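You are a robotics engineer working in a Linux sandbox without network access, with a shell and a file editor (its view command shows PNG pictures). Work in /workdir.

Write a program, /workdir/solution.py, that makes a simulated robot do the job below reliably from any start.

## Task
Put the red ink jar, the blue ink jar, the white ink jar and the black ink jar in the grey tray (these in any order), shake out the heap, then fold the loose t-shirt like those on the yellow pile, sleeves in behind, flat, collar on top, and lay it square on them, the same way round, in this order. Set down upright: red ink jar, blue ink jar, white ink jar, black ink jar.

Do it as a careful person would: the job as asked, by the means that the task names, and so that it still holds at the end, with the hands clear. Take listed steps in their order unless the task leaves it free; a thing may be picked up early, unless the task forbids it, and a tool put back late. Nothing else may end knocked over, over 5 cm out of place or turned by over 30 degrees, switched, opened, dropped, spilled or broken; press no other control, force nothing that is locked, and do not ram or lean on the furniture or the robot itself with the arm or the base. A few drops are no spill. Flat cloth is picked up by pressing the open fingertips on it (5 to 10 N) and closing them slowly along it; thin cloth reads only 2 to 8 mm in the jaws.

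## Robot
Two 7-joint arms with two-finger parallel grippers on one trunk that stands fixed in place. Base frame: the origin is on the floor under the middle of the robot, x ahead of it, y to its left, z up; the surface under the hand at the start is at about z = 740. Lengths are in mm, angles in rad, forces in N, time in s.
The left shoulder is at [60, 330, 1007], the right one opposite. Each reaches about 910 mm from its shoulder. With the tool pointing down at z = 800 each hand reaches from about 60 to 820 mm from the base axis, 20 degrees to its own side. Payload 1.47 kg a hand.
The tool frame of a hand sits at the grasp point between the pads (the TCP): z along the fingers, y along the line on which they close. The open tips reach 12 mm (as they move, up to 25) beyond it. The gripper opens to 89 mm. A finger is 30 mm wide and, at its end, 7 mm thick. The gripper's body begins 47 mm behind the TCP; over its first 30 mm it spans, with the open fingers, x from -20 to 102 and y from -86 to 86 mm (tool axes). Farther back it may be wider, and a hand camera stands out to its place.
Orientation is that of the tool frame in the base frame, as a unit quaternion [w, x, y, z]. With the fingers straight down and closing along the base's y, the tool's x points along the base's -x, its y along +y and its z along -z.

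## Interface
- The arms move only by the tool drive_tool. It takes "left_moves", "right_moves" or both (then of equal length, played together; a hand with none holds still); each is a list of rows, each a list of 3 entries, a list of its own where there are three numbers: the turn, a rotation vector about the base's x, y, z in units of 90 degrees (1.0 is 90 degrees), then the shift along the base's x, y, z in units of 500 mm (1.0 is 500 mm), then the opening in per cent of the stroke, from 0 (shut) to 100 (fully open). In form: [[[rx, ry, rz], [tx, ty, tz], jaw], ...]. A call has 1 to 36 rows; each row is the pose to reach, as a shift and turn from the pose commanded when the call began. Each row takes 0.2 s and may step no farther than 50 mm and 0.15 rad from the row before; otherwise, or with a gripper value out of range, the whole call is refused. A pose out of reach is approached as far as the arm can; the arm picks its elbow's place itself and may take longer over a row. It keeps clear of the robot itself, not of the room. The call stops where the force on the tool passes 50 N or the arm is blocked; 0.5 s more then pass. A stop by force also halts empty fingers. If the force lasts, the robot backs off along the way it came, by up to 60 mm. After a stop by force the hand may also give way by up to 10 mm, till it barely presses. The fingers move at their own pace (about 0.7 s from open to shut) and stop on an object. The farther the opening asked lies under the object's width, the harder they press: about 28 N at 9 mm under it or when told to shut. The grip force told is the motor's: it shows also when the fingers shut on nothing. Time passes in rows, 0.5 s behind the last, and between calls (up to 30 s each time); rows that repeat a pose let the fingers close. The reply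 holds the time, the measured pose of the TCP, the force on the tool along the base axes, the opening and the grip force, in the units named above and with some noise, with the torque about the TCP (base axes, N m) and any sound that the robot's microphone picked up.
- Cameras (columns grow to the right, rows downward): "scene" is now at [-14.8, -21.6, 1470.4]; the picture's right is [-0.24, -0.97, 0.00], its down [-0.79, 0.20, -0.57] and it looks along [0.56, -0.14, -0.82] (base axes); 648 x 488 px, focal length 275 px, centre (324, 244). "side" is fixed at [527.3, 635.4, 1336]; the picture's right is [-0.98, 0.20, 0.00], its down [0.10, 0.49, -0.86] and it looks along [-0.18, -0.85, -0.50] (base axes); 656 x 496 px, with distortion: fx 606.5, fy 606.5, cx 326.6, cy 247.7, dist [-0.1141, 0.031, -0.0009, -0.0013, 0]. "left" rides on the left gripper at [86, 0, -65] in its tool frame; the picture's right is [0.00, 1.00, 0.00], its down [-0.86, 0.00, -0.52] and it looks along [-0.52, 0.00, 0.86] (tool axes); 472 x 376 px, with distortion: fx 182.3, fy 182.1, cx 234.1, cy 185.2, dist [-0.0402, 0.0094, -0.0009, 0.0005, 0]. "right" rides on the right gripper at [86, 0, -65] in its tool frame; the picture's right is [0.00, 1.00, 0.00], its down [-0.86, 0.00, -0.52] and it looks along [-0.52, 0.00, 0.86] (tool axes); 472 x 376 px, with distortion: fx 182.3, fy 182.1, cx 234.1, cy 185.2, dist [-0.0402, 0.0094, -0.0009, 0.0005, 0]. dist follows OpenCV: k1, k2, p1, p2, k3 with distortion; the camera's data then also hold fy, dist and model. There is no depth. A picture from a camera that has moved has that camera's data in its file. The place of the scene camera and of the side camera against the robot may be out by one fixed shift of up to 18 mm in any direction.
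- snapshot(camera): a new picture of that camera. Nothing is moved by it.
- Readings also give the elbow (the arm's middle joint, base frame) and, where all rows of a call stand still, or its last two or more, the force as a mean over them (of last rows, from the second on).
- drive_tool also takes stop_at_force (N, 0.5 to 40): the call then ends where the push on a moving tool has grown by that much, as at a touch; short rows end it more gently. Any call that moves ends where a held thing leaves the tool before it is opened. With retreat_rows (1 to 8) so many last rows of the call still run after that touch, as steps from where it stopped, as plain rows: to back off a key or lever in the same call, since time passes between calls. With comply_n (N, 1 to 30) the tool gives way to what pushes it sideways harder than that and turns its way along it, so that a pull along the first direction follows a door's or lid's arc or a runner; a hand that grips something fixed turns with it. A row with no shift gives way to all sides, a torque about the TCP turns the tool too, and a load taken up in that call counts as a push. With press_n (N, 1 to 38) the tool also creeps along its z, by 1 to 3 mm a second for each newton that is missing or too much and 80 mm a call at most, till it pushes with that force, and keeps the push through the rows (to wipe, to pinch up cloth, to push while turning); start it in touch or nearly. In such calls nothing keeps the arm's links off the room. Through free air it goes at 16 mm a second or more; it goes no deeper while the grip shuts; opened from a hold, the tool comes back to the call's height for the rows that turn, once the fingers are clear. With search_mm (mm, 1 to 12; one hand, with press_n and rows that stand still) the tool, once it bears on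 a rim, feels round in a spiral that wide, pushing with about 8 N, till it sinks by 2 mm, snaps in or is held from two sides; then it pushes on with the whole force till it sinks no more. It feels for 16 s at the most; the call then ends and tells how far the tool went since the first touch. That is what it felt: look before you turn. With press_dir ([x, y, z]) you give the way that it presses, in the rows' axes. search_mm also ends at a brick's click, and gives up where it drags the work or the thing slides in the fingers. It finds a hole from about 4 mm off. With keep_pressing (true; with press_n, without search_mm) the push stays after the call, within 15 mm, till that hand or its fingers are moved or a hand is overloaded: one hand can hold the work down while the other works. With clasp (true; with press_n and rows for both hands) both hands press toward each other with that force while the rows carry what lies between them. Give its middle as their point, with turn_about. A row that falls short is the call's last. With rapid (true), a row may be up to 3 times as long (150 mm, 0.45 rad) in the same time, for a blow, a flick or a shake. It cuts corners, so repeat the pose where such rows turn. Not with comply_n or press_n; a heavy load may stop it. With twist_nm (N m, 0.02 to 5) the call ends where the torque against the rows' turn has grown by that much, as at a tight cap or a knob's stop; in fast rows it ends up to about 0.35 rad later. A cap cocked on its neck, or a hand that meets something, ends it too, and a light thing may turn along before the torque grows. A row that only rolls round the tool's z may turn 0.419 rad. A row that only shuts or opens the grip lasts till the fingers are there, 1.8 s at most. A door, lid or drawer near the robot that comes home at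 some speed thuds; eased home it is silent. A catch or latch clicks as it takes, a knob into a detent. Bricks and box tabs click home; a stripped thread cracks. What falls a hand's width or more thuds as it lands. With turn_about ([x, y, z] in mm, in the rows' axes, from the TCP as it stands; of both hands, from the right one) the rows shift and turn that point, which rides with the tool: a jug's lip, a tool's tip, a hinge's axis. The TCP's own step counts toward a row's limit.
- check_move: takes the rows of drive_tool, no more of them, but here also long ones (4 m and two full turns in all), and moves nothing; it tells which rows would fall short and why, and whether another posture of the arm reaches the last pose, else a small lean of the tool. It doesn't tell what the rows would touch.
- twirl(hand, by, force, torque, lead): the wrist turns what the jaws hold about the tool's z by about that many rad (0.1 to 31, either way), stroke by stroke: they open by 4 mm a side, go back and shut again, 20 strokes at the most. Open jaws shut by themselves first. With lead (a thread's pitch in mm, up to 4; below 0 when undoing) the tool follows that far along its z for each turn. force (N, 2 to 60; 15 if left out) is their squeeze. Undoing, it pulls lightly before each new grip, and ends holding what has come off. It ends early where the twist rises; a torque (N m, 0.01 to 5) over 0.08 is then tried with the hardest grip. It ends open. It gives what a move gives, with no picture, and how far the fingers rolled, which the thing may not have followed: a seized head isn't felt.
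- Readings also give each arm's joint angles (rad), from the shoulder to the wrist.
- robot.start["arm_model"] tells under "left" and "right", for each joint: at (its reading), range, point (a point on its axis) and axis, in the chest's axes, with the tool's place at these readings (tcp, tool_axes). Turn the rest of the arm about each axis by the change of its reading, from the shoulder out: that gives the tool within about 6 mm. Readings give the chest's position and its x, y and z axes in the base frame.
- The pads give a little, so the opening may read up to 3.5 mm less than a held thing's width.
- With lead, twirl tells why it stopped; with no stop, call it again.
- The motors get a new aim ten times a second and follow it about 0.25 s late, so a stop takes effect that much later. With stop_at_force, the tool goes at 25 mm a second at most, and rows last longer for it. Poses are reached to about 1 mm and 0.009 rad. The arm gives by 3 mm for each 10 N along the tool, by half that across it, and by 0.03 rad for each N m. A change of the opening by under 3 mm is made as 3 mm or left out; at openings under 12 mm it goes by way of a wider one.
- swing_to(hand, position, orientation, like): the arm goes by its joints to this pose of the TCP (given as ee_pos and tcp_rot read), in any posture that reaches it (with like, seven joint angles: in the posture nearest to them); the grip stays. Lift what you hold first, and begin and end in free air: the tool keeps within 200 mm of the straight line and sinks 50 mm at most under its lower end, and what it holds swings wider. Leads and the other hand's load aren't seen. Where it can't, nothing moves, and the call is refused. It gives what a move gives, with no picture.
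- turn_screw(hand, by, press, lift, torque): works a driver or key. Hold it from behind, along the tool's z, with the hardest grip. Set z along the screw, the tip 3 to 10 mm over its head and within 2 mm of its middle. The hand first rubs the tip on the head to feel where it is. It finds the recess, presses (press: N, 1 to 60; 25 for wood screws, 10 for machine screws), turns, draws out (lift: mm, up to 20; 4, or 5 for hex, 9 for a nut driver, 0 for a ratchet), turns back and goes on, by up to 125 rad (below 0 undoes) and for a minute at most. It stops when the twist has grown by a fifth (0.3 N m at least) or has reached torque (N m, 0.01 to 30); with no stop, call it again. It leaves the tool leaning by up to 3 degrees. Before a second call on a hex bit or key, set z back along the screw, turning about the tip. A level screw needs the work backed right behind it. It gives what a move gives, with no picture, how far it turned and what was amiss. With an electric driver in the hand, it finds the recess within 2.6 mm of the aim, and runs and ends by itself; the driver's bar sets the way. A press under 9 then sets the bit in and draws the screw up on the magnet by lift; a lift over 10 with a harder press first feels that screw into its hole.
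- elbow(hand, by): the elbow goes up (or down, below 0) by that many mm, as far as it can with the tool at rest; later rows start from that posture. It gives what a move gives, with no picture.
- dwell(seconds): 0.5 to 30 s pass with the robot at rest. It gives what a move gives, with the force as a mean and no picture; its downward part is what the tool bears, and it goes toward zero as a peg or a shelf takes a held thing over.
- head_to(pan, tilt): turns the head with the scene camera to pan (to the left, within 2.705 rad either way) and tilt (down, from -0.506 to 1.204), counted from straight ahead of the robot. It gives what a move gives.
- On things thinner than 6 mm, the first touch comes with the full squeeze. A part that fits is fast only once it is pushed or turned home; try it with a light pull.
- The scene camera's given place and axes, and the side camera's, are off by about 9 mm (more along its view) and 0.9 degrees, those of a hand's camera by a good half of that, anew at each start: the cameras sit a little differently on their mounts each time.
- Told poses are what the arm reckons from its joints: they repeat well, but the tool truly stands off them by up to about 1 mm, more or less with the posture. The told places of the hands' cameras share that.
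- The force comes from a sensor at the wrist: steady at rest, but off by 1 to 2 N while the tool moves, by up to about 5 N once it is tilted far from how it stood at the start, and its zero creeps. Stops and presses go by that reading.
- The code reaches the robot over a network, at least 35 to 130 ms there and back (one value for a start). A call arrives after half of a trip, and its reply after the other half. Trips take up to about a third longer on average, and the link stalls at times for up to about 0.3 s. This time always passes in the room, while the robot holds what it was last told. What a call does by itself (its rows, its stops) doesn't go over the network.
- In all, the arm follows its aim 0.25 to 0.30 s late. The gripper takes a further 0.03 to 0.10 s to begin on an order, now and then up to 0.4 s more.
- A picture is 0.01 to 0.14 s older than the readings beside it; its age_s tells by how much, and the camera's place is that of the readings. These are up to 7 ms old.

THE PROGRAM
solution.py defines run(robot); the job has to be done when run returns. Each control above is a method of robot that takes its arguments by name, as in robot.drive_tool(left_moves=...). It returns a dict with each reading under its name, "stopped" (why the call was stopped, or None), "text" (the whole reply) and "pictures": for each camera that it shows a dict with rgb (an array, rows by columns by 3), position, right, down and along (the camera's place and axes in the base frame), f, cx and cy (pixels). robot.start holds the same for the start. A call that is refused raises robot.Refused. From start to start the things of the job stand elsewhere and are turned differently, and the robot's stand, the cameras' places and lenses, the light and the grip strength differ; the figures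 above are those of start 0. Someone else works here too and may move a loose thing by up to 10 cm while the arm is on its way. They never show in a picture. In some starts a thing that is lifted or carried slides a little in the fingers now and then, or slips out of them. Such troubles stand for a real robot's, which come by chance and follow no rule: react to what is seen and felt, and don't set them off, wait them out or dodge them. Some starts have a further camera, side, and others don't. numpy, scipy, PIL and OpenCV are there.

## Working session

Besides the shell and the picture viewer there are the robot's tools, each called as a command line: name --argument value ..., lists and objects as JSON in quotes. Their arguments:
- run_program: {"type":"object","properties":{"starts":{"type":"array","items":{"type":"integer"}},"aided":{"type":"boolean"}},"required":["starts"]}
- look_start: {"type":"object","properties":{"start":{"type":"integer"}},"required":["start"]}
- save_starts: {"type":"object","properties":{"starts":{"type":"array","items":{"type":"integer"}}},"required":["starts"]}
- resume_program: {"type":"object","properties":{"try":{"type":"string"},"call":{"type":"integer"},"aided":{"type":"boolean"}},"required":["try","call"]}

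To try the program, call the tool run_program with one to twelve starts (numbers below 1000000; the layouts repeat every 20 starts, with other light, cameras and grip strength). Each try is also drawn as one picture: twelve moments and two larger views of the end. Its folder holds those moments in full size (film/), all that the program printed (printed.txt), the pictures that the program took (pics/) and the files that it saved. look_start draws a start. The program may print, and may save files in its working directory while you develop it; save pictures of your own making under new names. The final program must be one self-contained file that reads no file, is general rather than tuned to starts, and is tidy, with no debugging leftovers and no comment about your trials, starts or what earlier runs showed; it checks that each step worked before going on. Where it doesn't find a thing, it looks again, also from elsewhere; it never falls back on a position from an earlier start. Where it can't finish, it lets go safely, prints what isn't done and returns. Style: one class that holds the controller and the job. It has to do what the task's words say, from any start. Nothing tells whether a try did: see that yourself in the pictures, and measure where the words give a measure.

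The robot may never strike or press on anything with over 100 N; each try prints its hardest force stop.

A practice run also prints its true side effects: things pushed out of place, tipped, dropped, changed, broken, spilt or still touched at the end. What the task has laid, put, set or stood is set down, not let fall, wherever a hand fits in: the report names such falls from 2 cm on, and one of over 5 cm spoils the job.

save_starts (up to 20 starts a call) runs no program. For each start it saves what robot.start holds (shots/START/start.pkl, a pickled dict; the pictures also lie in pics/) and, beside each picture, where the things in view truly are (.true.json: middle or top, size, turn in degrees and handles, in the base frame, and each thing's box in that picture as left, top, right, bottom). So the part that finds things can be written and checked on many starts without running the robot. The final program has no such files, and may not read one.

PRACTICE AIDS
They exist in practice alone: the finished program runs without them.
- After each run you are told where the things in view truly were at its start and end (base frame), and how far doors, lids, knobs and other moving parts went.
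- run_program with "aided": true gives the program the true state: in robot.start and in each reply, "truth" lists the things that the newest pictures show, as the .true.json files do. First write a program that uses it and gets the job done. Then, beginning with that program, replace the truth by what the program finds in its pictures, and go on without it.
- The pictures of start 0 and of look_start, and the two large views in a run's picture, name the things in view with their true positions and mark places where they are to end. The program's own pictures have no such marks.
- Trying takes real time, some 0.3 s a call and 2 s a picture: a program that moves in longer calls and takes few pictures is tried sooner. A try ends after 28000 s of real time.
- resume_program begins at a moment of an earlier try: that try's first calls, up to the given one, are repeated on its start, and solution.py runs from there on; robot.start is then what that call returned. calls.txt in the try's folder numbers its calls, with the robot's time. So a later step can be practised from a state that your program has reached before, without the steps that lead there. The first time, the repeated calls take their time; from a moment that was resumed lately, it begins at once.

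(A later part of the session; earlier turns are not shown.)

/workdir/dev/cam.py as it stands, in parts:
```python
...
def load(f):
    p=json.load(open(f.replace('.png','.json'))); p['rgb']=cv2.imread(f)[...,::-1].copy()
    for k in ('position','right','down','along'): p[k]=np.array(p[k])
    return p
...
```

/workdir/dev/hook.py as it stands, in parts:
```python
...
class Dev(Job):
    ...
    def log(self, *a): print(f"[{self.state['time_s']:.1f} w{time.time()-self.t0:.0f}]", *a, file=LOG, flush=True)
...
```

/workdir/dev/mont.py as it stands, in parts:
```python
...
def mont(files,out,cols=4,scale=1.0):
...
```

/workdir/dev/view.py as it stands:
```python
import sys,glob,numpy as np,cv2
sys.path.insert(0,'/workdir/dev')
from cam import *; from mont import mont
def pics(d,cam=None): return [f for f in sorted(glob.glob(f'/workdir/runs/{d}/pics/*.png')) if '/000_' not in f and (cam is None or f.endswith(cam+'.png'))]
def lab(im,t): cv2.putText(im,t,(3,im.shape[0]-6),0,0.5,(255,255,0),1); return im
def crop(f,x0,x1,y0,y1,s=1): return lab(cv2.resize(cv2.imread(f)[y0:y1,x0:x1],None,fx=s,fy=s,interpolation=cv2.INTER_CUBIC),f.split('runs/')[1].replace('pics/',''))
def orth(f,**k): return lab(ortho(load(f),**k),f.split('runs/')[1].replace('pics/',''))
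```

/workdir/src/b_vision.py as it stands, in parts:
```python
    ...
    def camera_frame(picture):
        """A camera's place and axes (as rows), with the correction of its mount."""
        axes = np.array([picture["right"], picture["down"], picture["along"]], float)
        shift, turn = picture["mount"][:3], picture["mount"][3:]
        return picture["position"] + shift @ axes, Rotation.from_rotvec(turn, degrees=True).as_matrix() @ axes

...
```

run_program --starts '[0,1,2,3,4,5,6,8]' --aided true

```text
start 0: the program ran to its end; ended at 236 s after 175 calls; force stops 0; side effects: none; picture: runs/008_start0/film.png
truly, at the start (base frame, mm): red ink jar middle [425.0, -236.0, 774.0], turned -179.0 degrees; jar tray top [556.0, -273.0, 753.0], turned -89.0 degrees; blue ink jar middle [427.0, -316.0, 774.0], turned -139.0 degrees; white ink jar middle [353.0, -237.0, 774.0], turned -99.0 degrees; black ink jar middle [355.0, -317.0, 774.0], turned -59.0 degrees; yellow t-shirt middle [539.0, 93.0, 772.0], its own corners (two of the hem, then the upper outer ends) [[460.0, 89.0, 741.0], [532.0, 97.0, 741.0], [588.0, -5.0, 741.0], [484.0, 170.0, 741.0]], the middle of its top edge [623.0, 71.0, 745.0], 21% lying open; jar board middle [476.0, -275.0, 744.0], turned -89.0 degrees; grey tray middle [556.0, -273.0, 761.0], turned -89.0 degrees
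truly, at the end (base frame, mm): red ink jar middle [593.0, -235.0, 778.0], turned -179.0 degrees; jar tray top [556.0, -273.0, 753.0], turned -89.0 degrees; blue ink jar middle [596.0, -305.0, 778.0], turned -139.0 degrees; white ink jar middle [353.0, -237.0, 774.0], turned -99.0 degrees; black ink jar middle [355.0, -317.0, 774.0], turned -59.0 degrees; yellow t-shirt middle [657.0, 67.0, 754.0], its own corners (two of the hem, then the upper outer ends) [[758.0, 114.0, 750.0], [764.0, 45.0, 749.0], [662.0, 42.0, 745.0], [626.0, 88.0, 756.0]], the middle of its top edge [757.0, 111.0, 752.0], 25% lying open; folded yellow t-shirt middle [509.0, 425.0, 771.0], turned -74.0 degrees; jar board middle [476.0, -275.0, 744.0], turned -89.0 degrees; grey tray middle [556.0, -273.0, 761.0], turned -89.0 degrees; folded yellow t-shirt middle [518.0, 437.0, 750.0], turned -77.0 degrees

start 1: the program ran to its end; ended at 264 s after 185 calls; force stops 0; side effects: none; picture: runs/008_start1/film.png
truly, at the start (base frame, mm): red ink jar middle [438.0, -223.0, 774.0], turned 175.0 degrees; jar tray top [564.0, -274.0, 753.0], turned -95.0 degrees; blue ink jar middle [431.0, -303.0, 774.0], turned -145.0 degrees; white ink jar middle [366.0, -217.0, 774.0], turned -105.0 degrees; black ink jar middle [359.0, -297.0, 774.0], turned -65.0 degrees; yellow t-shirt middle [539.0, 93.0, 772.0], its own corners (two of the hem, then the upper outer ends) [[460.0, 89.0, 741.0], [532.0, 97.0, 741.0], [588.0, -5.0, 741.0], [484.0, 170.0, 741.0]], the middle of its top edge [623.0, 71.0, 745.0], 21% lying open; jar board middle [484.0, -267.0, 744.0], turned -95.0 degrees; grey tray middle [564.0, -274.0, 761.0], turned -95.0 degrees
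truly, at the end (base frame, mm): red ink jar middle [600.0, -242.0, 778.0], turned 175.0 degrees; jar tray top [564.0, -274.0, 753.0], turned -95.0 degrees; blue ink jar middle [592.0, -313.0, 778.0], turned -145.0 degrees; white ink jar middle [534.0, -237.0, 778.0], turned -106.0 degrees; black ink jar middle [522.0, -303.0, 778.0], turned -65.0 degrees; yellow t-shirt middle [665.0, 76.0, 759.0], its own corners (two of the hem, then the upper outer ends) [[777.0, 125.0, 748.0], [775.0, 53.0, 757.0], [656.0, 26.0, 784.0], [657.0, 92.0, 754.0]], the middle of its top edge [712.0, 129.0, 772.0], 24% lying open; jar board middle [484.0, -267.0, 744.0], turned -95.0 degrees; grey tray middle [564.0, -274.0, 761.0], turned -95.0 degrees
Traceback (most recent call last):
  File "solution.py", line 901, in run
    try: Dev(robot).run()
         ~~~~~~~~~~~~~~^^
  File "solution.py", line 852, in run
    ok = self.lay_on_pile(packet)
  File "solution.py", line 803, in lay_on_pile
    fold = packet["centre"] - packet["ahead"] * packet["length"] / 2
           ~~~~~~^^^^^^^^^^
TypeError: 'NoneType' object is not subscriptable

start 2: the program ran to its end; ended at 248 s after 184 calls; force stops 0; side effects: none; picture: runs/008_start2/film.png
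truly, at the start (base frame, mm): red ink jar middle [446.0, -232.0, 774.0], turned -178.0 degrees; jar tray top [577.0, -268.0, 753.0], turned -88.0 degrees; blue ink jar middle [448.0, -312.0, 774.0], turned -138.0 degrees; white ink jar middle [374.0, -234.0, 774.0], turned -98.0 degrees; black ink jar middle [376.0, -314.0, 774.0], turned -58.0 degrees; yellow t-shirt middle [539.0, 93.0, 772.0], its own corners (two of the hem, then the upper outer ends) [[460.0, 89.0, 741.0], [532.0, 97.0, 741.0], [588.0, -5.0, 741.0], [484.0, 170.0, 741.0]], the middle of its top edge [623.0, 71.0, 745.0], 21% lying open; jar board middle [497.0, -270.0, 744.0], turned -88.0 degrees; grey tray middle [577.0, -268.0, 761.0], turned -88.0 degrees
truly, at the end (base frame, mm): red ink jar middle [607.0, -230.0, 778.0], turned -178.0 degrees; jar tray top [577.0, -268.0, 753.0], turned -88.0 degrees; blue ink jar middle [614.0, -300.0, 778.0], turned -139.0 degrees; white ink jar middle [543.0, -233.0, 778.0], turned -98.0 degrees; black ink jar middle [544.0, -307.0, 778.0], turned -58.0 degrees; yellow t-shirt middle [523.0, 39.0, 748.0], its own corners (two of the hem, then the upper outer ends) [[739.0, 123.0, 754.0], [737.0, 37.0, 757.0], [425.0, 2.0, 763.0], [460.0, 36.0, 749.0]], the middle of its top edge [328.0, 20.0, 742.0], 47% lying open; jar board middle [497.0, -270.0, 744.0], turned -88.0 degrees; grey tray middle [577.0, -268.0, 761.0], turned -88.0 degrees
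Traceback (most recent call last):
  File "solution.py", line 901, in run
    try: Dev(robot).run()
         ~~~~~~~~~~~~~~^^
  File "solution.py", line 852, in run
    ok = self.lay_on_pile(packet)
  File "solution.py", line 803, in lay_on_pile
    fold = packet["centre"] - packet["ahead"] * packet["length"] / 2
           ~~~~~~^^^^^^^^^^
TypeError: 'NoneType' object is not subscriptable

start 3: the program ran to its end; ended at 151 s after 136 calls; force stops 0; side effects: ink jar black on the floor; ink jar black was dropped, not set down; black ink jar was let fall 71 cm into its place; picture: runs/008_start3/film.png
truly, at the start (base frame, mm): red ink jar middle [442.0, -215.0, 774.0], turned 174.0 degrees; jar tray top [568.0, -267.0, 753.0], turned -96.0 degrees; blue ink jar middle [434.0, -294.0, 774.0], turned -146.0 degrees; white ink jar middle [371.0, -207.0, 774.0], turned -106.0 degrees; black ink jar middle [363.0, -287.0, 774.0], turned -66.0 degrees; yellow t-shirt middle [539.0, 93.0, 772.0], its own corners (two of the hem, then the upper outer ends) [[460.0, 89.0, 741.0], [532.0, 97.0, 741.0], [588.0, -5.0, 741.0], [484.0, 170.0, 741.0]], the middle of its top edge [623.0, 71.0, 745.0], 21% lying open; jar board middle [488.0, -259.0, 744.0], turned -96.0 degrees; grey tray middle [568.0, -267.0, 761.0], turned -96.0 degrees; folded yellow t-shirt middle [486.0, 422.0, 771.0], turned -78.0 degrees; folded yellow t-shirt middle [497.0, 434.0, 750.0], turned -81.0 degrees
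truly, at the end (base frame, mm): red ink jar middle [576.0, -233.0, 778.0], turned 174.0 degrees; jar tray top [568.0, -267.0, 753.0], turned -96.0 degrees; blue ink jar middle [603.0, -310.0, 778.0], turned -146.0 degrees; white ink jar middle [432.0, -226.0, 769.0], turned -98.0 degrees; black ink jar middle [214.0, -267.0, 21.0], turned -88.0 degrees; yellow t-shirt middle [539.0, 93.0, 772.0], its own corners (two of the hem, then the upper outer ends) [[460.0, 89.0, 741.0], [532.0, 97.0, 741.0], [588.0, -5.0, 741.0], [484.0, 170.0, 741.0]], the middle of its top edge [623.0, 71.0, 745.0], 21% lying open; jar board middle [488.0, -259.0, 744.0], turned -96.0 degrees; grey tray middle [568.0, -267.0, 761.0], turned -96.0 degrees
Traceback (most recent call last):
  File "solution.py", line 901, in run
    try: Dev(robot).run()
         ~~~~~~~~~~~~~~^^
  File "solution.py", line 839, in run
    shirt, frame = self.shake_out()
                   ~~~~~~~~~~~~~~^^
  File "solution.py", line 705, in shake_out
    shirt = self.look_at_shirt()
  File "solution.py", line 564, in look_at_shirt
    pieces = self.cloth_pieces(picture, self.table["left"] + z, spot - [50, 0], 400, self.pile_footprint(14))
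                                                                                     ~~~~~~~~~~~~~~~~~~~^^^^
  File "solution.py", line 527, in pile_footprint
    ahead = self.pile["ahead"] * (self.pile["length"] / 2 + margin)
            ~~~~~~~~~^^^^^^^^^
TypeError: 'NoneType' object is not subscriptable

start 4: the program ran to its end; ended at 275 s after 188 calls; force stops 0; side effects: none; picture: runs/008_start4/film.png
truly, at the start (base frame, mm): red ink jar middle [450.0, -224.0, 774.0], turned -156.0 degrees; jar tray top [585.0, -207.0, 753.0], turned -66.0 degrees; blue ink jar middle [483.0, -297.0, 774.0], turned -116.0 degrees; white ink jar middle [385.0, -254.0, 774.0], turned -76.0 degrees; black ink jar middle [418.0, -327.0, 774.0], turned -36.0 degrees; yellow t-shirt middle [533.0, 75.0, 772.0], its own corners (two of the hem, then the upper outer ends) [[612.0, 80.0, 741.0], [540.0, 71.0, 741.0], [484.0, 173.0, 741.0], [588.0, -2.0, 741.0]], the middle of its top edge [449.0, 97.0, 745.0], 20% lying open; grey tray middle [585.0, -207.0, 761.0], turned -66.0 degrees; jar board middle [512.0, -240.0, 744.0], turned -66.0 degrees
truly, at the end (base frame, mm): red ink jar middle [596.0, -164.0, 778.0], turned -156.0 degrees; jar tray top [585.0, -207.0, 753.0], turned -66.0 degrees; blue ink jar middle [623.0, -232.0, 778.0], turned -116.0 degrees; white ink jar middle [537.0, -185.0, 778.0], turned -76.0 degrees; black ink jar middle [561.0, -248.0, 778.0], turned -36.0 degrees; yellow t-shirt middle [421.0, 100.0, 749.0], its own corners (two of the hem, then the upper outer ends) [[556.0, 267.0, 742.0], [557.0, -30.0, 742.0], [363.0, -120.0, 759.0], [324.0, 271.0, 755.0]], the middle of its top edge [426.0, 76.0, 752.0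], 59% lying open; jar board middle [512.0, -240.0, 744.0], turned -66.0 degrees; folded yellow t-shirt middle [494.0, 436.0, 771.0], turned -100.0 degrees; folded yellow t-shirt middle [504.0, 433.0, 750.0], turned -103.0 degrees; grey tray middle [585.0, -207.0, 761.0], turned -66.0 degrees
Traceback (most recent call last):
  File "solution.py", line 901, in run
    try: Dev(robot).run()
         ~~~~~~~~~~~~~~^^
  File "solution.py", line 839, in run
    shirt, frame = self.shake_out()
    ^^^^^^^^^^^^
TypeError: cannot unpack non-iterable NoneType object

start 5: the program ran to its end; ended at 246 s after 185 calls; force stops 1, the hardest at 50 N; side effects: none; picture: runs/008_start5/film.png
truly, at the start (base frame, mm): red ink jar middle [446.0, -219.0, 774.0], turned 177.0 degrees; jar tray top [573.0, -266.0, 753.0], turned -93.0 degrees; blue ink jar middle [441.0, -298.0, 774.0], turned -143.0 degrees; white ink jar middle [374.0, -214.0, 774.0], turned -103.0 degrees; black ink jar middle [369.0, -294.0, 774.0], turned -63.0 degrees; yellow t-shirt middle [539.0, 93.0, 772.0], its own corners (two of the hem, then the upper outer ends) [[460.0, 89.0, 741.0], [532.0, 97.0, 741.0], [588.0, -5.0, 741.0], [484.0, 170.0, 741.0]], the middle of its top edge [623.0, 71.0, 745.0], 21% lying open; jar board middle [493.0, -261.0, 744.0], turned -93.0 degrees; grey tray middle [573.0, -266.0, 761.0], turned -93.0 degrees
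truly, at the end (base frame, mm): red ink jar middle [611.0, -235.0, 778.0], turned 176.0 degrees; jar tray top [573.0, -266.0, 753.0], turned -93.0 degrees; blue ink jar middle [604.0, -303.0, 778.0], turned -143.0 degrees; white ink jar middle [543.0, -228.0, 778.0], turned -103.0 degrees; black ink jar middle [533.0, -297.0, 778.0], turned -67.0 degrees; yellow t-shirt middle [470.0, 429.0, 797.0], its own corners (two of the hem, then the upper outer ends) [[575.0, 416.0, 786.0], [549.0, 402.0, 793.0], [504.0, 404.0, 792.0], [447.0, 479.0, 808.0]], the middle of its top edge [582.0, 429.0, 792.0], 23% lying open; folded yellow t-shirt middle [457.0, 427.0, 771.0], turned -93.0 degrees; jar board middle [493.0, -261.0, 744.0], turned -93.0 degrees; folded yellow t-shirt middle [466.0, 427.0, 750.0], turned -96.0 degrees; grey tray middle [573.0, -266.0, 761.0], turned -93.0 degrees

start 6: the program ran to its end; ended at 193 s after 139 calls; force stops 0; side effects: none; picture: runs/008_start6/film.png
truly, at the start (base frame, mm): red ink jar middle [443.0, -209.0, 774.0], turned 170.0 degrees; jar tray top [564.0, -271.0, 753.0], turned -100.0 degrees; blue ink jar middle [429.0, -288.0, 774.0], turned -150.0 degrees; white ink jar middle [372.0, -196.0, 774.0], turned -110.0 degrees; black ink jar middle [358.0, -275.0, 774.0], turned -70.0 degrees; yellow t-shirt middle [533.0, 75.0, 772.0], its own corners (two of the hem, then the upper outer ends) [[612.0, 79.0, 741.0], [540.0, 71.0, 741.0], [484.0, 173.0, 741.0], [588.0, -2.0, 741.0]], the middle of its top edge [449.0, 97.0, 745.0], 20% lying open; jar board middle [485.0, -257.0, 744.0], turned -100.0 degrees; grey tray middle [564.0, -271.0, 761.0], turned -100.0 degrees
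truly, at the end (base frame, mm): red ink jar middle [617.0, -244.0, 778.0], turned 166.0 degrees; jar tray top [564.0, -271.0, 753.0], turned -100.0 degrees; blue ink jar middle [571.0, -303.0, 778.0], turned -150.0 degrees; white ink jar middle [535.0, -230.0, 778.0], turned -110.0 degrees; black ink jar middle [577.0, -232.0, 778.0], turned -68.0 degrees; yellow t-shirt middle [435.0, 56.0, 743.0], its own corners (two of the hem, then the upper outer ends) [[662.0, -75.0, 753.0], [618.0, 214.0, 742.0], [312.0, 287.0, 752.0], [369.0, -154.0, 741.0]], the middle of its top edge [285.0, 39.0, 695.0], 88% lying open; jar board middle [485.0, -257.0, 744.0], turned -100.0 degrees; grey tray middle [564.0, -271.0, 761.0], turned -100.0 degrees; folded yellow t-shirt middle [487.0, 422.0, 771.0], turned -98.0 degrees; folded yellow t-shirt middle [497.0, 419.0, 750.0], turned -100.0 degrees
Traceback (most recent call last):
  File "solution.py", line 901, in run
    try: Dev(robot).run()
         ~~~~~~~~~~~~~~^^
  File "solution.py", line 839, in run
    shirt, frame = self.shake_out()
    ^^^^^^^^^^^^
TypeError: cannot unpack non-iterable NoneType object

start 8: the program ran to its end; ended at 248 s after 190 calls; force stops 0; side effects: none; picture: runs/008_start8/film.png
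truly, at the start (base frame, mm): red ink jar middle [437.0, -246.0, 774.0], turned -174.0 degrees; jar tray top [570.0, -272.0, 753.0], turned -84.0 degrees; blue ink jar middle [445.0, -326.0, 774.0], turned -134.0 degrees; white ink jar middle [365.0, -254.0, 774.0], turned -94.0 degrees; black ink jar middle [374.0, -333.0, 774.0], turned -54.0 degrees; yellow t-shirt middle [539.0, 93.0, 772.0], its own corners (two of the hem, then the upper outer ends) [[460.0, 89.0, 741.0], [532.0, 97.0, 741.0], [588.0, -5.0, 741.0], [484.0, 170.0, 741.0]], the middle of its top edge [623.0, 71.0, 745.0], 21% lying open; jar board middle [491.0, -281.0, 744.0], turned -84.0 degrees; grey tray middle [570.0, -272.0, 761.0], turned -84.0 degrees
truly, at the end (base frame, mm): red ink jar middle [604.0, -228.0, 778.0], turned -174.0 degrees; jar tray top [570.0, -272.0, 753.0], turned -84.0 degrees; blue ink jar middle [609.0, -297.0, 778.0], turned -134.0 degrees; white ink jar middle [538.0, -242.0, 778.0], turned -94.0 degrees; black ink jar middle [543.0, -311.0, 778.0], turned -54.0 degrees; yellow t-shirt middle [526.0, 58.0, 749.0], its own corners (two of the hem, then the upper outer ends) [[742.0, 110.0, 751.0], [733.0, 53.0, 754.0], [444.0, 11.0, 766.0], [460.0, 72.0, 763.0]], the middle of its top edge [332.0, 48.0, 743.0], 46% lying open; jar board middle [491.0, -281.0, 744.0], turned -84.0 degrees; grey tray middle [570.0, -272.0, 761.0], turned -84.0 degrees
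Traceback (most recent call last):
  File "solution.py", line 901, in run
    try: Dev(robot).run()
         ~~~~~~~~~~~~~~^^
  File "solution.py", line 852, in run
    ok = self.lay_on_pile(packet)
  File "solution.py", line 803, in lay_on_pile
    fold = packet["centre"] - packet["ahead"] * packet["length"] / 2
           ~~~~~~^^^^^^^^^^
TypeError: 'NoneType' object is not subscriptable
```

```bash
cd /workdir; cat > dev/lg.sh <<'E'
# usage: lg.sh run from-pattern to-pattern
sed -n "/$2/,/$3/p" /workdir/runs/$1/log.txt | sed -e "s/'//g; s/\.0\([],} ]\)/\1/g; s/, /,/g; s/  */ /g; s/ w[0-9]*\]/]/" | cut -c1-${4:-210}
E
sh dev/lg.sh 008_start3 'feel' '\] pile'
```

```text
[5.4] feel_table<run ok | L [349,230,787,180,0,0] F[-0.2,0.2,-0.3] o0 g22.8 | R [350,-40,787,180,0,0] F[-0.1,0.3,0.1] o0 g22.9 
[8] feel_table<run SHORT | L [351,230,764,180,0,0] F[0.6,0.2,0.4] o0 g22.4 want [350,230,737,180,0,0] stopped in row 10 (left hand): the force on the tool changed by as much as was asked; the commanded pose now
[8.8] feel_table<run ok | L [350,230,804,180,0,0] F[-0.2,0,-0.2] o0 g22.6 
[11.3] feel_table<run SHORT | R [350,-40,764,180,0,0] F[0.2,-0.1,0.7] o0 g22.9 want [350,-40,737,180,0,0] stopped in row 10 (right hand): the force on the tool changed by as much as was asked; the commanded pos
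[12.2] feel_table<run ok | R [350,-40,804,180,0,0] F[0.4,0.2,-0.4] o0 g22.4 
[12.2] table {left: np.float64(739.1399999999999),right: np.float64(738.87)}
[14.4] lids err {red: [3,1],blue: [2,-2],white: [-2,2],black: [4,0]}
[14.4] tray {centre: [572,-268.5],angle: -7} ([568,-267,761],-96.0)
[18.1] lids err {red: [2,-2],blue: [1,-6],white: [-2,-2],black: [-72,54]}
[20.6] lids err {red: [2,-2],blue: [0,-4],white: [-6,-0],black: [6,-4]}
[23.1] lids err {red: [6,-4],blue: [5,-6],white: [2,-5],black: [4,-2]}
[25.6] lids err {red: [3,5],blue: [2,3],white: [-6,6],black: [7,5]}
[28.1] lids err {red: [4,4],blue: [3,1],white: [0,3],black: [0,3]}
[28.1] calib right 5 [-2.8600e+00 3.9200e+00 2.5900e+00 2.3000e-01 -4.6000e-01 2.0000e-01
 4.4324e+02 -2.1461e+02 4.3488e+02 -2.9420e+02 8.0287e+02] 1.16
[30.9] lids err {red: [-3,1],blue: [-4,-1],white: [-8,1],black: [-1,0]}
[30.9] tray {centre: [567.5,-267],angle: -5} ([568,-267,761],-96.0)
[32.9] carry_jar<put_jars_in_tray ok | R [439,-213,863,215,0,0] F[0.3,0.1,-0.2] o66 g0.1 
[32.9] lids err {red: [-3,-3]}
[34.4] carry_jar<put_jars_in_tray ok | R [439,-217,797,215,0,0] F[0.4,0.5,0.1] o66 g0.1 
[35.6] carry_jar<put_jars_in_tray ok | R [439,-218,796,215,0,0] F[0.3,0.1,0] o41.2 g27.6 
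[38] carry_jar<put_jars_in_tray ok | R [606,-235,813,215,0,0] F[0.3,-0.1,-0.6] o41.2 g27.3 
[39.9] carry_jar<put_jars_in_tray SHORT | R [606,-236,800,215,0,0] F[0.4,0.1,-0.1] o41.2 g27.1 want [605,-235,787,215,0,0] stopped in row 6 (right hand): the force on the tool changed by as much as was asked; t
[40.9] carry_jar<put_jars_in_tray ok | R [606,-236,800,215,0,0] F[0.2,0,-0.1] o58 g0.1 
[41.7] carry_jar<put_jars_in_tray ok | R [605,-236,845,215,0,0] F[0.4,-0.9,-1] o58 g0 
[45.4] lids err {red: [2,1],blue: [-2,-1],white: [-5,1],black: [-3,-1]}
[45.4] tray None ([568,-267,761],-96.0)
[48.8] lids err {blue: [-0,-2],white: [-3,-1],black: [-2,-2]}
[48.8] tray {centre: [259.9,-207.7],angle: -5} ([568,-267,761],-96.0)
[50.8] carry_jar<put_jars_in_tray ok | R [366,-206,864,220,0,0] F[-0.2,0.4,-0.3] o65.6 g0 
[50.8] lids err {white: [-4,-5]}
[52.4] carry_jar<put_jars_in_tray ok | R [367,-212,797,220,0,0] F[0.1,0.6,0.7] o66.8 g0.3 
[53.6] carry_jar<put_jars_in_tray ok | R [367,-211,797,220,0,0] F[0.4,-0.1,0.1] o30.4 g0 
[54.6] carry_jar<put_jars_in_tray ok | R [367,-211,797,220,0,0] F[0.2,-0.1,-0.4] o66.4 g0.1 
[56.8] lids err {blue: [-2,-1],white: [-6,1],black: [-3,-1]}
[56.8] tray None ([568,-267,761],-96.0)
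[59.3] lids err {blue: [1,-3],white: [-7,4],black: [-2,-2]}
[59.3] tray {centre: [258.9,-202.8],angle: -5} ([568,-267,761],-96.0)
[63.7] lids err {red: [5,-6],blue: [-2,-5],white: [-5,8],black: [-4,-8]}
[66] carry_jar<put_jars_in_tray ok | R [361,-287,864,180,0,0] F[-0.2,0,-0.2] o66 g0.1 
[66] lids err {black: [-0,-0]}
[68.4] carry_jar<put_jars_in_tray ok | R [363,-288,797,180,0,0] F[0.3,0.2,-0.3] o66 g0.1 
[69.6] carry_jar<put_jars_in_tray ok | R [363,-288,797,180,0,0] F[0.2,0.3,0.4] o41.2 g27.1 
[73.3] carry_jar<put_jars_in_tray SHORT | R [311,-270,830,181,0,-1] F[0.2,0.2,-1.4] o41.2 g27.3 want [221,-235,813,180,0,0] stopped in row 6 (right hand): the arm was blocked; the commanded pose is now the meas
[76.6] carry_jar<put_jars_in_tray SHORT | R [310,-270,797,181,0,-1] F[0.2,-0.1,0.6] o41.2 g28 want [311,-270,787,181,0,-1] stopped in row 13 (right hand): the force on the tool changed by as much as was asked; 
[77.6] carry_jar<put_jars_in_tray ok | R [310,-270,797,181,0,-1] F[0.3,0.1,-0.1] o58 g0.1 
[78.4] carry_jar<put_jars_in_tray ok | R [310,-270,841,181,0,-1] F[0.2,-0.3,-0.2] o58 g0.2 
[80.5] lids err {red: [-1,1],blue: [-2,-1],white: [-6,1],black: [89,96]}
[80.5] tray {centre: [527.4,-264],angle: -7} ([568,-267,761],-96.0)
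[82.5] carry_jar<put_jars_in_tray ok | R [608,-232,862,180,0,0] F[0.2,0,-0.3] o65.6 g0.1 
[82.5] lids err {red: [-8,-1]}
[84] carry_jar<put_jars_in_tray ok | R [601,-235,797,180,0,0] F[0.3,0.2,0.5] o65.6 g0 
[85.2] carry_jar<put_jars_in_tray ok | R [601,-235,797,180,0,0] F[0.2,-0.1,0.4] o41.2 g28 
[86.9] carry_jar<put_jars_in_tray ok | R [567,-234,813,180,0,0] F[0,-0.3,-1.2] o41.2 g28.1 
[88.9] carry_jar<put_jars_in_tray SHORT | R [567,-234,797,180,0,0] F[0.2,0.1,-0.4] o41.2 g28 want [566,-233,787,180,0,0] stopped in row 7 (right hand): the force on the tool changed by as much as was asked; the
[90.2] carry_jar<put_jars_in_tray ok | R [567,-234,797,180,0,0] F[-0.3,0.1,-0.4] o58 g0.1 
[91] carry_jar<put_jars_in_tray ok | R [566,-234,840,180,0,0] F[-0.3,-0.1,-1.2] o57.6 g0.1 
[93] lids err {red: [1,-1],blue: [-2,-2],white: [-6,1],black: [404,45]}
[93] tray {centre: [568.5,-268.1],angle: -5} ([568,-267,761],-96.0)
[95.2] carry_jar<put_jars_in_tray ok | R [431,-296,864,125,0,0] F[0.1,0.2,-0.1] o66 g0.1 
[95.2] lids err {blue: [-2,3],white: [-6,-11]}
[96.8] carry_jar<put_jars_in_tray ok | R [431,-290,796,125,0,0] F[0.2,0.1,-0.2] o66 g0 
[98] carry_jar<put_jars_in_tray ok | R [431,-290,797,125,0,0] F[0.2,0.1,-0.1] o41.6 g27.8 
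[100.4] carry_jar<put_jars_in_tray ok | R [600,-306,813,125,0,0] F[0.1,-0.2,-1] o41.6 g27.5 
[102.3] carry_jar<put_jars_in_tray SHORT | R [600,-306,800,125,0,0] F[-0.1,0,0.3] o41.6 g27.8 want [600,-306,787,125,0,0] stopped in row 6 (right hand): the force on the tool changed by as much as was asked; th
[103.3] carry_jar<put_jars_in_tray ok | R [600,-306,800,125,0,0] F[0.1,0.1,-0.1] o58 g0 
[104.1] carry_jar<put_jars_in_tray ok | R [600,-306,845,125,0,0] F[-0.2,0.4,-1.3] o58 g0.1 
[106.4] lids err {red: [-1,-0],blue: [0,-4],white: [-6,1],black: [104,111]}
[106.4] tray {centre: [567.4,-268.9],angle: -7} ([568,-267,761],-96.0)
[108.3] carry_jar<put_jars_in_tray ok | R [426,-225,863,190,0,0] F[0.6,0.1,0.1] o65.6 g0 
[108.3] lids err {white: [9,2]}
[112] lids err {red: [-0,-1],blue: [2,-4],white: [-6,2],black: [100,114]}
[112] tray {centre: [566.5,-268.3],angle: -7} ([568,-267,761],-96.0)
[114] carry_jar<put_jars_in_tray ok | R [425,-224,863,190,0,0] F[0.3,-0.1,-0.1] o66 g0 
[114] lids err {white: [10,2]}
[116.2] lids err {red: [0,-1],blue: [2,-4],white: [-6,2],black: [100,114]}
[116.2] tray {centre: [567.2,-269.1],angle: -7} ([568,-267,761],-96.0)
[118.2] carry_jar<put_jars_in_tray ok | R [426,-224,864,190,0,0] F[0.4,0,0] o66.4 g0.1 
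[118.2] lids err {white: [10,2]}
[120.4] lids err {red: [-0,-0],blue: [2,-4],white: [-6,2],black: [101,114]}
[120.4] tray {centre: [566.2,-267.8],angle: -7} ([568,-267,761],-96.0)
[122.5] carry_jar<put_jars_in_tray ok | R [425,-224,863,190,0,0] F[0,-0.6,0] o65.6 g0 
[122.5] lids err {white: [10,2]}
[124.6] lids err {red: [-0,-0],blue: [2,-4],white: [-6,2],black: [100,113]}
[124.6] tray {centre: [567.6,-269],angle: -7} ([568,-267,761],-96.0)
[126.6] carry_jar<put_jars_in_tray ok | R [426,-223,864,190,0,0] F[0.4,0.1,0] o66.4 g0 
[126.6] lids err {white: [11,2]}
[128.8] lids err {red: [-1,-1],blue: [2,-4],white: [-7,2],black: [100,113]}
[128.8] tray {centre: [566.3,-267.9],angle: -7} ([568,-267,761],-96.0)
[130.8] carry_jar<put_jars_in_tray ok | R [425,-223,864,190,0,0] F[0,0,-0.6] o66 g0.1 
[130.8] lids err {white: [10,1]}
[133] lids err {red: [-0,-0],blue: [2,-4],white: [-6,2],black: [100,113]}
[133] tray {centre: [567.1,-269.1],angle: -7} ([568,-267,761],-96.0)
[135.1] carry_jar<put_jars_in_tray ok | R [426,-223,863,190,0,0] F[0,0,-0.4] o66.4 g0 
[135.1] lids err {white: [11,2]}
[135.1] jars False
[146.4] pile False [0. 0. 0. 0. 0. 0.] None {centre: [497,434,750],size: [189,229,21],yaw: -81,tilt: 0,foot_top_z: [738,762]}
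```

```bash
cd /workdir; sh dev/lg.sh 008_start0 'calib' '\] pile' 330| grep -v 'carry_jar.* ok'; echo; sh dev/lg.sh 008_start6 'calib' '\] pile' 330 | grep -v 'carry_jar.* ok'; for s in 1 2 4 5 8; do grep -h -E 'calib|\] pile|table' runs/008_start$s/log.txt | grep -v feel | sed -e "s/'//g; s/\.0\([],} ]\)/\1/g; s/, /,/g; s/  */ /g"| cut -c1-330; done
```

```text
[32] calib right 5 [-3.5300e+00 -2.0800e+00 -1.3300e+00 -6.3000e-01 4.3000e-01 -2.0000e-01
 4.2689e+02 -2.3728e+02 4.2787e+02 -3.1779e+02 8.0271e+02] 1.56
[34.8] lids err {red: [-3,-1],blue: [-4,-2],white: [-10,-1],black: [0,-1]}
[34.8] tray {centre: [555.5,-274.5],angle: 1} ([556,-273,761],-89.0)
[37] lids err {red: [-1,-4]}
[44] carry_jar<put_jars_in_tray SHORT | R [590,-239,801,225,0,0] F[0,0.1,-0.2] o41 g28.1 want [590,-239,787,225,0,0] stopped in row 6 (right hand): the force on the tool changed by as much as was asked; the commanded pose now lies on the rows line,as far along as t 
[48.3] lids err {red: [4,0],blue: [-2,-2],white: [-6,-0],black: [-2,-2]}
[48.3] tray {centre: [557.2,-273.2],angle: 1} ([556,-273,761],-89.0)
[50.5] lids err {blue: [-2,-4]}
[57.7] carry_jar<put_jars_in_tray SHORT | R [593,-308,801,225,0,0] F[0,0,-0.1] o41.8 g28.1 want [593,-308,787,225,0,0] stopped in row 6 (right hand): the force on the tool changed by as much as was asked; the commanded pose now lies on the rows line,as far along as t 
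[63.5] lids err {red: [4,0],blue: [4,-4],white: [-8,-0],black: [-0,-2]}
[63.5] tray {centre: [557.4,-273.9],angle: 1} ([556,-273,761],-89.0)
[65.5] lids err {black: [-42,37]}
[69.2] lids err {red: [2,0],blue: [3,-4],white: [-10,0],black: [0,-2]}
[69.2] tray {centre: [556.3,-273.6],angle: 1} ([556,-273,761],-89.0)
[71.4] lids err {black: [-38,42]}
[74.4] lids err {red: [3,0],blue: [3,-3],white: [-10,0],black: [1,-1]}
[74.4] tray {centre: [556.6,-273.6],angle: 1} ([556,-273,761],-89.0)
[77.1] lids err {black: [-38,43]}
[79.4] lids err {red: [2,0],blue: [3,-4],white: [-10,-0],black: [0,-1]}
[79.4] tray {centre: [556.9,-273.3],angle: 1} ([556,-273,761],-89.0)
[81.5] lids err {black: [-38,43]}
[83.8] lids err {red: [2,0],blue: [3,-3],white: [-10,0],black: [1,-1]}
[83.8] tray {centre: [556.8,-273.5],angle: 1} ([556,-273,761],-89.0)
[85.8] lids err {black: [-38,42]}
[89.6] lids err {red: [2,0],blue: [2,-4],white: [-10,0],black: [0,-1]}
[89.6] tray {centre: [556.9,-273.3],angle: 1} ([556,-273,761],-89.0)
[91.8] lids err {black: [-38,42]}
[94.1] lids err {red: [2,-0],blue: [2,-4],white: [-10,0],black: [1,-1]}
[94.1] tray {centre: [556.7,-273.4],angle: 1} ([556,-273,761],-89.0)
[96.3] lids err {black: [-38,43]}
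[100] lids err {red: [3,0],blue: [3,-4],white: [-10,0],black: [0,-1]}
[100] tray {centre: [556.7,-273.4],angle: 1} ([556,-273,761],-89.0)
[102] lids err {black: [-39,43]}
[104.3] lids err {red: [2,-0],blue: [3,-4],white: [-10,0],black: [0,-1]}
[104.3] tray {centre: [556.9,-273.4],angle: 1} ([556,-273,761],-89.0)
[107.3] lids err {black: [-38,43]}
[110.3] lids err {red: [2,0],blue: [3,-3],white: [-11,0],black: [1,-1]}
[110.3] tray {centre: [556.7,-273.5],angle: 1} ([556,-273,761],-89.0)
[113] lids err {black: [-39,43]}
[113] jars False
[130.1] calib left 5 [-3.0100e+00 -9.1000e-01 -5.0000e-01 4.4000e-01 -4.7000e-01 1.4000e-01
 4.6677e+02 4.2862e+02 4.6962e+02 4.0283e+02 7.6784e+02] 1.16
[132.9] pile True [-3.01 -0.91 -0.5 0.44 -0.47 0.14] {area: 36236.2,centre: [512.1,426.3],ahead: [0.964,0.266],width: 180.3,length: 207.6,top: 767.8} {centre: [518,437,750],size: [189,229,21],yaw: -77,tilt: 0,foot_top_z: [738,762]}

[31.7] calib right 5 [ 1.3200e+00 -4.0600e+00 -2.3000e+00 -1.1000e-01 -1.6000e-01 -4.3000e-01
 4.4385e+02 -2.0746e+02 4.2983e+02 -2.8640e+02 7.9363e+02] 1.07
[34.5] lids err {red: [3,1],blue: [3,2],white: [1,1],black: [8,2]}
[34.5] tray {centre: [564.5,-268.5],angle: -7} ([564,-271,761],-100.0)
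[36.5] lids err {red: [2,2]}
[43.4] carry_jar<put_jars_in_tray SHORT | R [604,-238,802,210,0,0] F[0.3,0,0.2] o41.6 g22.7 want [604,-238,788,210,0,0] stopped in row 6 (right hand): the force on the tool changed by as much as was asked; the commanded pose now lies on the rows line,as far along as t 
[47.5] lids err {red: [2,1],blue: [2,2],white: [1,1],black: [4,1]}
[47.5] tray {centre: [564.7,-267.7],angle: -7} ([564,-271,761],-100.0)
[49.7] lids err {blue: [1,-0]}
[55.5] carry_jar<put_jars_in_tray SHORT | R [572,-303,836,125,0,0] F[-0.1,0.1,-0.4] o41.6 g23 want [595,-307,813,125,0,0] stopped in row 9 (right hand): the arm was blocked; the commanded pose is now the measured one 
[58.9] carry_jar<put_jars_in_tray SHORT | R [572,-303,802,125,0,0] F[-0.2,-0.1,0.5] o41.6 g23.6 want [572,-303,788,125,0,0] stopped in row 14 (right hand): the force on the tool changed by as much as was asked; the commanded pose now lies on the rows line,as far along as 
[63.5] lids err {red: [2,1],blue: [2,2],white: [1,1],black: [6,2]}
[63.5] tray {centre: [565.1,-267.7],angle: -7} ([564,-271,761],-100.0)
[65.7] lids err {black: [5,-3]}
[72.5] carry_jar<put_jars_in_tray SHORT | R [534,-228,801,135,0,0] F[0,0.1,0.2] o41.3 g22.2 want [535,-229,788,135,0,0] stopped in row 6 (right hand): the force on the tool changed by as much as was asked; the commanded pose now lies on the rows line,as far along as t 
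[76.7] lids err {red: [2,1],blue: [2,1],white: [1,1],black: [-207,59]}
[76.7] tray {centre: [565.6,-267.7],angle: -7} ([564,-271,761],-100.0)
[78.8] lids err {white: [0,0],black: [-204,44]}
[85.9] carry_jar<put_jars_in_tray SHORT | R [535,-229,801,150,0,0] F[-0.2,0,0.3] o41.3 g22.2 want [535,-229,788,150,0,0] stopped in row 6 (right hand): the force on the tool changed by as much as was asked; the commanded pose now lies on the rows line,as far along as t 
[90.8] lids err {red: [2,1],blue: [1,1],white: [1,2],black: [-256,79]}
[90.8] tray {centre: [563.5,-268.8],angle: -9} ([564,-271,761],-100.0)
[90.8] jars False
[111.7] calib left 5 [ 2.3600e+00 1.3900e+00 8.9000e-01 2.4000e-01 5.0000e-02 -7.0000e-02
 4.4956e+02 4.4148e+02 4.4228e+02 4.1667e+02 7.7579e+02] 0.65
[114.5] pile True [ 2.36 1.39 0.89 0.24 0.05 -0.07] {area: 36310.5,centre: [488.9,421.5],ahead: [0.99,-0.143],width: 180.3,length: 209.4,top: 775.8} {centre: [497,419,750],size: [189,229,21],yaw: -100,tilt: 0,foot_top_z: [738,762]}
[12.4 w18] table {left: np.float64(739.52),right: np.float64(739.2599999999999)}
[33.8 w56] calib right 5 [-1.3800e+00 -2.4500e+00 -1.4700e+00 3.1000e-01 -3.0000e-02 -2.6000e-01
[159.8 w277] calib left 5 [ 2.3300e+00 1.4700e+00 8.5000e-01 1.0000e-02 4.0000e-02 -1.9000e-01
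[162.8 w282] pile True [ 2.33 1.47 0.85 0.01 0.04 -0.19] {area: 35979.8,centre: [518.5,421.8],ahead: [0.86,0.51],width: 179.9,length: 208.4,top: 779.4} {centre: [523,424,750],size: [189,229,21],yaw: -62,tilt: 0,foot_top_z: [738,762]}
TypeError: NoneType object is not subscriptable
[12.7 w18] table {left: np.float64(739.3599999999999),right: np.float64(739.31)}
[33.4 w53] calib right 5 [ 3.0900e+00 -2.5000e+00 -1.3100e+00 1.0000e-01 1.1000e-01 0.0000e+00
[152.4 w264] calib left 5 [ 3.0000e-01 -1.3000e-01 -3.0000e-02 2.8000e-01 -1.3000e-01 -3.6000e-01
[155.2 w269] pile True [ 0.3 -0.13 -0.03 0.28 -0.13 -0.36] {area: 35761.5,centre: [512.8,403],ahead: [0.998,-0.068],width: 179.3,length: 209.8,top: 772.1} {centre: [521,403,750],size: [189,229,21],yaw: -95,tilt: 0,foot_top_z: [738,762]}
TypeError: NoneType object is not subscriptable
[12.8 w18] table {left: np.float64(739.06),right: np.float64(739.2499999999999)}
[33.5 w54] calib right 5 [-6.7000e-01 -4.6000e-01 -3.8000e-01 2.3000e-01 -3.3000e-01 6.1000e-01
[125.2 w211] calib left 5 [-3.0000e-01 -1.4200e+00 -6.9000e-01 -9.0000e-02 4.1000e-01 5.4000e-01
[127.9 w215] pile True [-0.3 -1.42 -0.69 -0.09 0.41 0.54] {area: 36450,centre: [497.6,436.7],ahead: [0.98,-0.201],width: 180.8,length: 213.5,top: 761.5} {centre: [504,433,750],size: [189,229,21],yaw: -103,tilt: 0,foot_top_z: [738,762]}
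[12 w20] table {left: np.float64(739.1499999999999),right: np.float64(738.49)}
[28.6 w51] calib right 5 [-3.7000e-01 -3.7400e+00 -2.2200e+00 3.2000e-01 -8.0000e-02 -2.0000e-02
[145.1 w246] calib left 5 [ 3.9900e+00 -7.2400e+00 -4.3600e+00 3.2000e-01 2.0000e-01 -3.0000e-02
[147.8 w251] pile True [ 3.99 -7.24 -4.36 0.32 0.2 -0.03] {area: 36270,centre: [508.7,422.2],ahead: [0.992,-0.124],width: 180.5,length: 209.9,top: 757.9} {centre: [513,421,750],size: [189,229,21],yaw: -97,tilt: 0,foot_top_z: [738,762]}
[12.9 w16] table {left: np.float64(739.4),right: np.float64(739.4399999999999)}
[33.1 w50] calib right 5 [ 4.2600e+00 7.2000e-01 5.3000e-01 1.5000e-01 -5.0000e-01 0.0000e+00
[146.3 w233] calib left 5 [-7.2000e-01 3.5900e+00 2.1500e+00 -2.1000e-01 -1.7000e-01 -1.8000e-01
[148.9 w237] pile True [-0.72 3.59 2.15 -0.21 -0.17 -0.18] {area: 35725.5,centre: [509.1,432.8],ahead: [1,-0.008],width: 178.5,length: 207.6,top: 784} {centre: [518,437,750],size: [189,229,21],yaw: -91,tilt: 0,foot_top_z: [738,762]}
TypeError: NoneType object is not subscriptable
```

```bash
cd /workdir; sh dev/lg.sh 008_start0 '\] pile' 'XXX' 260 | sed 's/the force on the tool changed.*//' | tail -n +2; python - <<'E'
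import sys; sys.path.insert(0,'dev')
from view import *
import json
def shirtpics(d):
    return [f for f in pics(d,'left') if abs(json.load(open(f.replace('.png','.json')))['position'][1]-75)<130]
for s in (0,1,2,5,8,4,6): print(s,[f[-12:-9] for f in shirtpics(f'008_start{s}')])
ims=[]
for s in (0,1,2,5,8):
    fs=shirtpics(f'008_start{s}')
    for f in fs[2:6]: ims.append(orth(f,xr=(280,840),yr=(-200,360),res=1.45,z=745))
mont(ims[:12],'pics/m1.png',4); mont(ims[12:],'pics/m2.png',4)
E
```

```text
[137] hem None {area: 26680.5,centre: [541.6,89.2]} {centre: [539,93,772],corners: [[438,144,744],[587,-24,748],[638,49,742],[468,193,744]],top_z: 851,own_corners: [[460,89,741],[532,97,741],[588,-5,741],[484,170,741]],lies_open: 0.21,neck: [623,71,745]}
[139.4] pinch<spread_by_ends ok | L [480,172,781,210,0,0] F[-0.2,-0.2,-0.2] o45.4 g0 | R [585,-5,779,210,0,0] F[0,-0.2,-0.1] o44.6 g0 
[141.8] pinch<spread_by_ends ok | L [491,153,770,211,0,0] F[0.4,-0.3,3.3] o6.8 g9.8 | R [573,14,768,210,0,0] F[-0.1,0.4,2.6] o4 g27.8 
[144.1] spread_by_ends<shake_out ok | L [559,184,1039,180,10,0] F[0.3,0,-0.5] o6.5 g9.4 | R [559,-35,1039,180,10,0] F[0.1,0.3,0.4] o3.6 g28.2 
[148.9] spread_by_ends<shake_out SHORT | L [560,279,1038,180,10,0] F[0.3,-3.4,-0.9] o6.8 g10.1 want [560,335,1039,180,10,0] | R [559,-128,1039,180,10,0] F[0,3.3,0.2] o4 g28 want [560,-185,1039,180,10,0] stopped in row 21 (left hand): the force on the tool chan
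[152.6] spread_by_ends<shake_out ok | L [350,274,775,180,0,0] F[0.8,-2.6,1.1] o6.8 g10 | R [351,-125,775,180,0,0] F[-0.3,2.3,0.6] o4 g28.3 
[154] let_go<spread_by_ends ok | L [350,303,844,180,0,0] F[0.5,0,0.1] o29.5 g0.1 | R [350,-154,844,180,0,0] F[0.1,0.1,0] o29.9 g0.1 
[163.2] hem [[602,-40],[585,263]] {area: 84669.8,centre: [465.6,107.3]} {centre: [421,107,747],corners: [[307,298,748],[351,-125,745],[603,-44,744],[589,270,743]],top_z: 773,own_corners: [[589,270,743],[603,-44,744],[371,-122,741],[358,286,753]],lies_open: 0.6
[165.6] pinch<take_hem ok | L [585,249,778,273,0,0] F[0.2,-0.3,-0.2] o36 g0 | R [602,-27,778,273,0,0] F[0,-0.4,-0.4] o36 g0 
[167.4] pinch<take_hem ok | L [569,249,767,273,0,0] F[0.4,-0.2,3.2] o2.9 g28.3 | R [585,-27,767,273,0,0] F[0.6,0.3,3.7] o2.2 g27.5 
[169.6] shake_by_hem<shake_out ok | L [500,214,969,270,0,0] F[-0.2,-0.3,-0.1] o2.5 g28.3 | R [501,-65,969,270,0,0] F[-0.3,0,-0.2] o1.4 g27.6 
[171.6] shake_by_hem<shake_out ok | L [400,214,1230,270,10,0] F[0.2,-0.2,-0.5] o2.5 g27.9 | R [400,-64,1230,270,10,0] F[-0.2,0.2,0.4] o1.4 g27.5 
[176.5] shake_by_hem<shake_out ok | L [735,214,772,270,10,0] F[0.1,0.1,-0.2] o2.5 g28.1 | R [736,-65,771,270,10,0] F[0.1,0,0.9] o1.4 g27.8 
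[179] let_go<shake_by_hem ok | L [763,214,841,270,10,0] F[-0.1,0.1,0] o29.5 g0 | R [765,-65,841,270,10,0] F[0.1,0,0.6] o29.5 g0 
[183.6] hem [[746,-78],[748,233]] {area: 136975.5,centre: [543.6,83.8]} {centre: [527,84,745],corners: [[393,272,746],[375,-87,749],[748,-79,750],[747,236,750]],top_z: 773,own_corners: [[741,229,748],[748,-79,750],[444,-72,741],[441,249,748]],lies_open: 0.94,n
[183.6] flat {origin: [746.8,78.2],along: [-1,0.028],half: 158.6,length: 421} {centre: [527,84,745],corners: [[393,272,746],[375,-87,749],[748,-79,750],[747,236,750]],top_z: 773,own_corners: [[741,229,748],[748,-79,750],[444,-72,741],[441,249,748]],lies_open: 
[186.1] pinch<fold_side ok | L [716,-78,783,179,22,0] F[0,0.1,-0.6] o36 g0 | R [447,-110,778,178,0,0] F[-0.1,-0.3,0.2] o36.7 g0.2 
[187.9] pinch<fold_side ok | L [716,-61,770,179,22,0] F[-0.1,-0.2,1.4] o2.2 g28.4 | R [450,-91,770,178,1,0] F[-1,-2,9.9] o2.9 g28.1 
[191] fold_side<run ok | L [718,33,775,179,22,0] F[0.2,0.4,-0.1] o2.2 g28.1 | R [453,76,773,178,0,0] F[0.1,-1.2,4.3] o2.5 g28.2 
[193.2] let_go<fold_side ok | L [718,62,844,179,22,0] F[-0.1,0.2,-0.6] o29.9 g0 | R [453,104,840,178,0,0] F[-0.2,-0.4,-0.1] o29.5 g0 
[197] side -1 True {origin: [752.5,77.3],along: [-1,0.025],half: 158.6,length: 421} {centre: [527,111,746],corners: [[332,6,744],[752,-15,744],[747,236,750],[393,273,745]],top_z: 777,own_corners: [[741,229,748],[746,28,759],[455,50,765],[441,249,748]],lies_ope
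[199.9] pinch<fold_side ok | L [735,236,780,179,8,0] F[0.1,-0.2,-0.3] o36 g0.1 | R [466,261,781,268,1,28] F[-0.5,-0.6,-0.3] o36.4 g0.1 
[201.7] pinch<fold_side ok | L [735,219,768,179,8,0] F[-0.1,0.3,2.9] o2.5 g27.5 | R [467,261,771,268,2,28] F[0.2,-0.7,3.5] o6.8 g4.2 
[203.9] fold_side<run ok | L [731,123,773,179,8,0] F[-1.4,-0.3,0.2] o2.5 g28.2 | R [461,73,780,268,2,29] F[0,1.9,10.1] o6.8 g4.2 
[206.1] let_go<fold_side ok | L [731,96,841,179,8,0] F[0.1,0,-0.2] o29.5 g0 | R [459,40,843,268,1,28] F[-0.6,-0.5,-0.3] o29.5 g0 
[209.5] side 1 True {origin: [738.3,80.1],along: [-0.992,-0.122],half: 78.8,length: 421.1,spread: 93.1} {centre: [518,56,749],corners: [[305,106,742],[327,-31,752],[749,-4,745],[731,166,752]],top_z: 782,own_corners: [[736,115,750],[737,37,759],[445,14,765],[45
[212.2] pinch<fold_in_half ok | L [325,89,780,277,0,0] F[0.2,-0.1,-0.2] o41.8 g0.1 | R [336,-30,779,97,0,0] F[-0.1,-0.4,0] o42.5 g0 
[214] pinch<fold_in_half ok | L [347,92,769,277,0,0] F[-0.8,-0.6,5.5] o1.4 g27.6 | R [358,-27,769,97,0,0] F[-1.5,-0.4,6.4] o4 g27.8 
[217.8] fold_in_half<run ok | L [702,135,777,277,25,3] F[0.6,0.3,0.9] o1.1 g27.6 | R [721,18,778,97,25,3] F[0,-0.3,3.9] o3.6 g27.6 
[220] let_go<fold_in_half ok | L [734,140,846,277,25,3] F[0,0.3,-0.7] o35.3 g0 | R [752,21,845,97,24,3] F[0.4,0.4,1.4] o34.9 g0 
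[224.4] half True {area: 31816.1,centre: [665.7,68.9],ahead: [0.987,0.161],width: 172.2,length: 199.7} {centre: [647,70,755],corners: [[543,121,753],[583,-36,752],[767,-2,750],[744,171,765]],top_z: 787,own_corners: [[745,118,750],[752,53,749],[653,45,745],[612
[226.3] pinch<lay_on_pile ok | L [570,54,778,99,0,0] F[0.8,-0.1,1.3] o50 g0.1 
[228.7] pinch<lay_on_pile SHORT | L [596,55,775,99,1,0] F[-0.9,0.1,13.3] o8.3 g28.1 want [595,57,765,99,0,0] time_s: 228.7 left_ee_pos: [596.4,55.3,774.7] left_tcp_rot: [-0.004,0.762,-0.648,0.007] left_ft_force: [-0.9,0.1,13.3] left_mean force: [-1.12,-0.11,12
[230.6] let_go<pinch SHORT | L [594,58,836,99,0,0] F[0,-0.6,-0.1] o29.5 g0 want [596,55,845,99,1,0] time_s: 230.6 left_ee_pos: [594.3,58,835.9] left_tcp_rot: [-0.001,0.761,-0.649,0] left_ft_force: [0,-0.6,-0.1] left_ft_torque: [0.08,0.01,-0.01] left_opening: 2
[234.2] laid False {area: 32101.9,centre: [513.4,426],ahead: [0.969,0.249],width: 170.1,length: 196.5} {centre: [657,67,754],corners: [[555,119,750],[582,-33,750],[776,-10,750],[743,175,752]],top_z: 781,own_corners: [[758,114,750],[764,45,749],[662,42,745],[62
[236.3] park<run ok | L [430,340,999,180,0,0] F[0.2,0.2,-0.2] o88.9 g0.1 | R [430,-251,999,180,0,0] F[0.2,-0.4,-0.1] o34.9 g0 
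0 ['143', '154', '157', '161', '173', '181', '189', '197']
1 ['159', '169', '173', '176', '188', '196', '204', '212', '215', '218']
2 ['158', '170', '173', '176', '188', '196', '204', '210', '213', '217']
5 ['157', '167', '179', '187', '195', '203']
8 ['157', '168', '171', '175', '186', '194', '201', '209', '215', '219', '222']
4 ['133', '144', '148', '151', '162', '173', '176', '180', '190', '202', '208', '214']
6 ['115', '127', '130', '133', '145', '155', '159', '162', '165']
```

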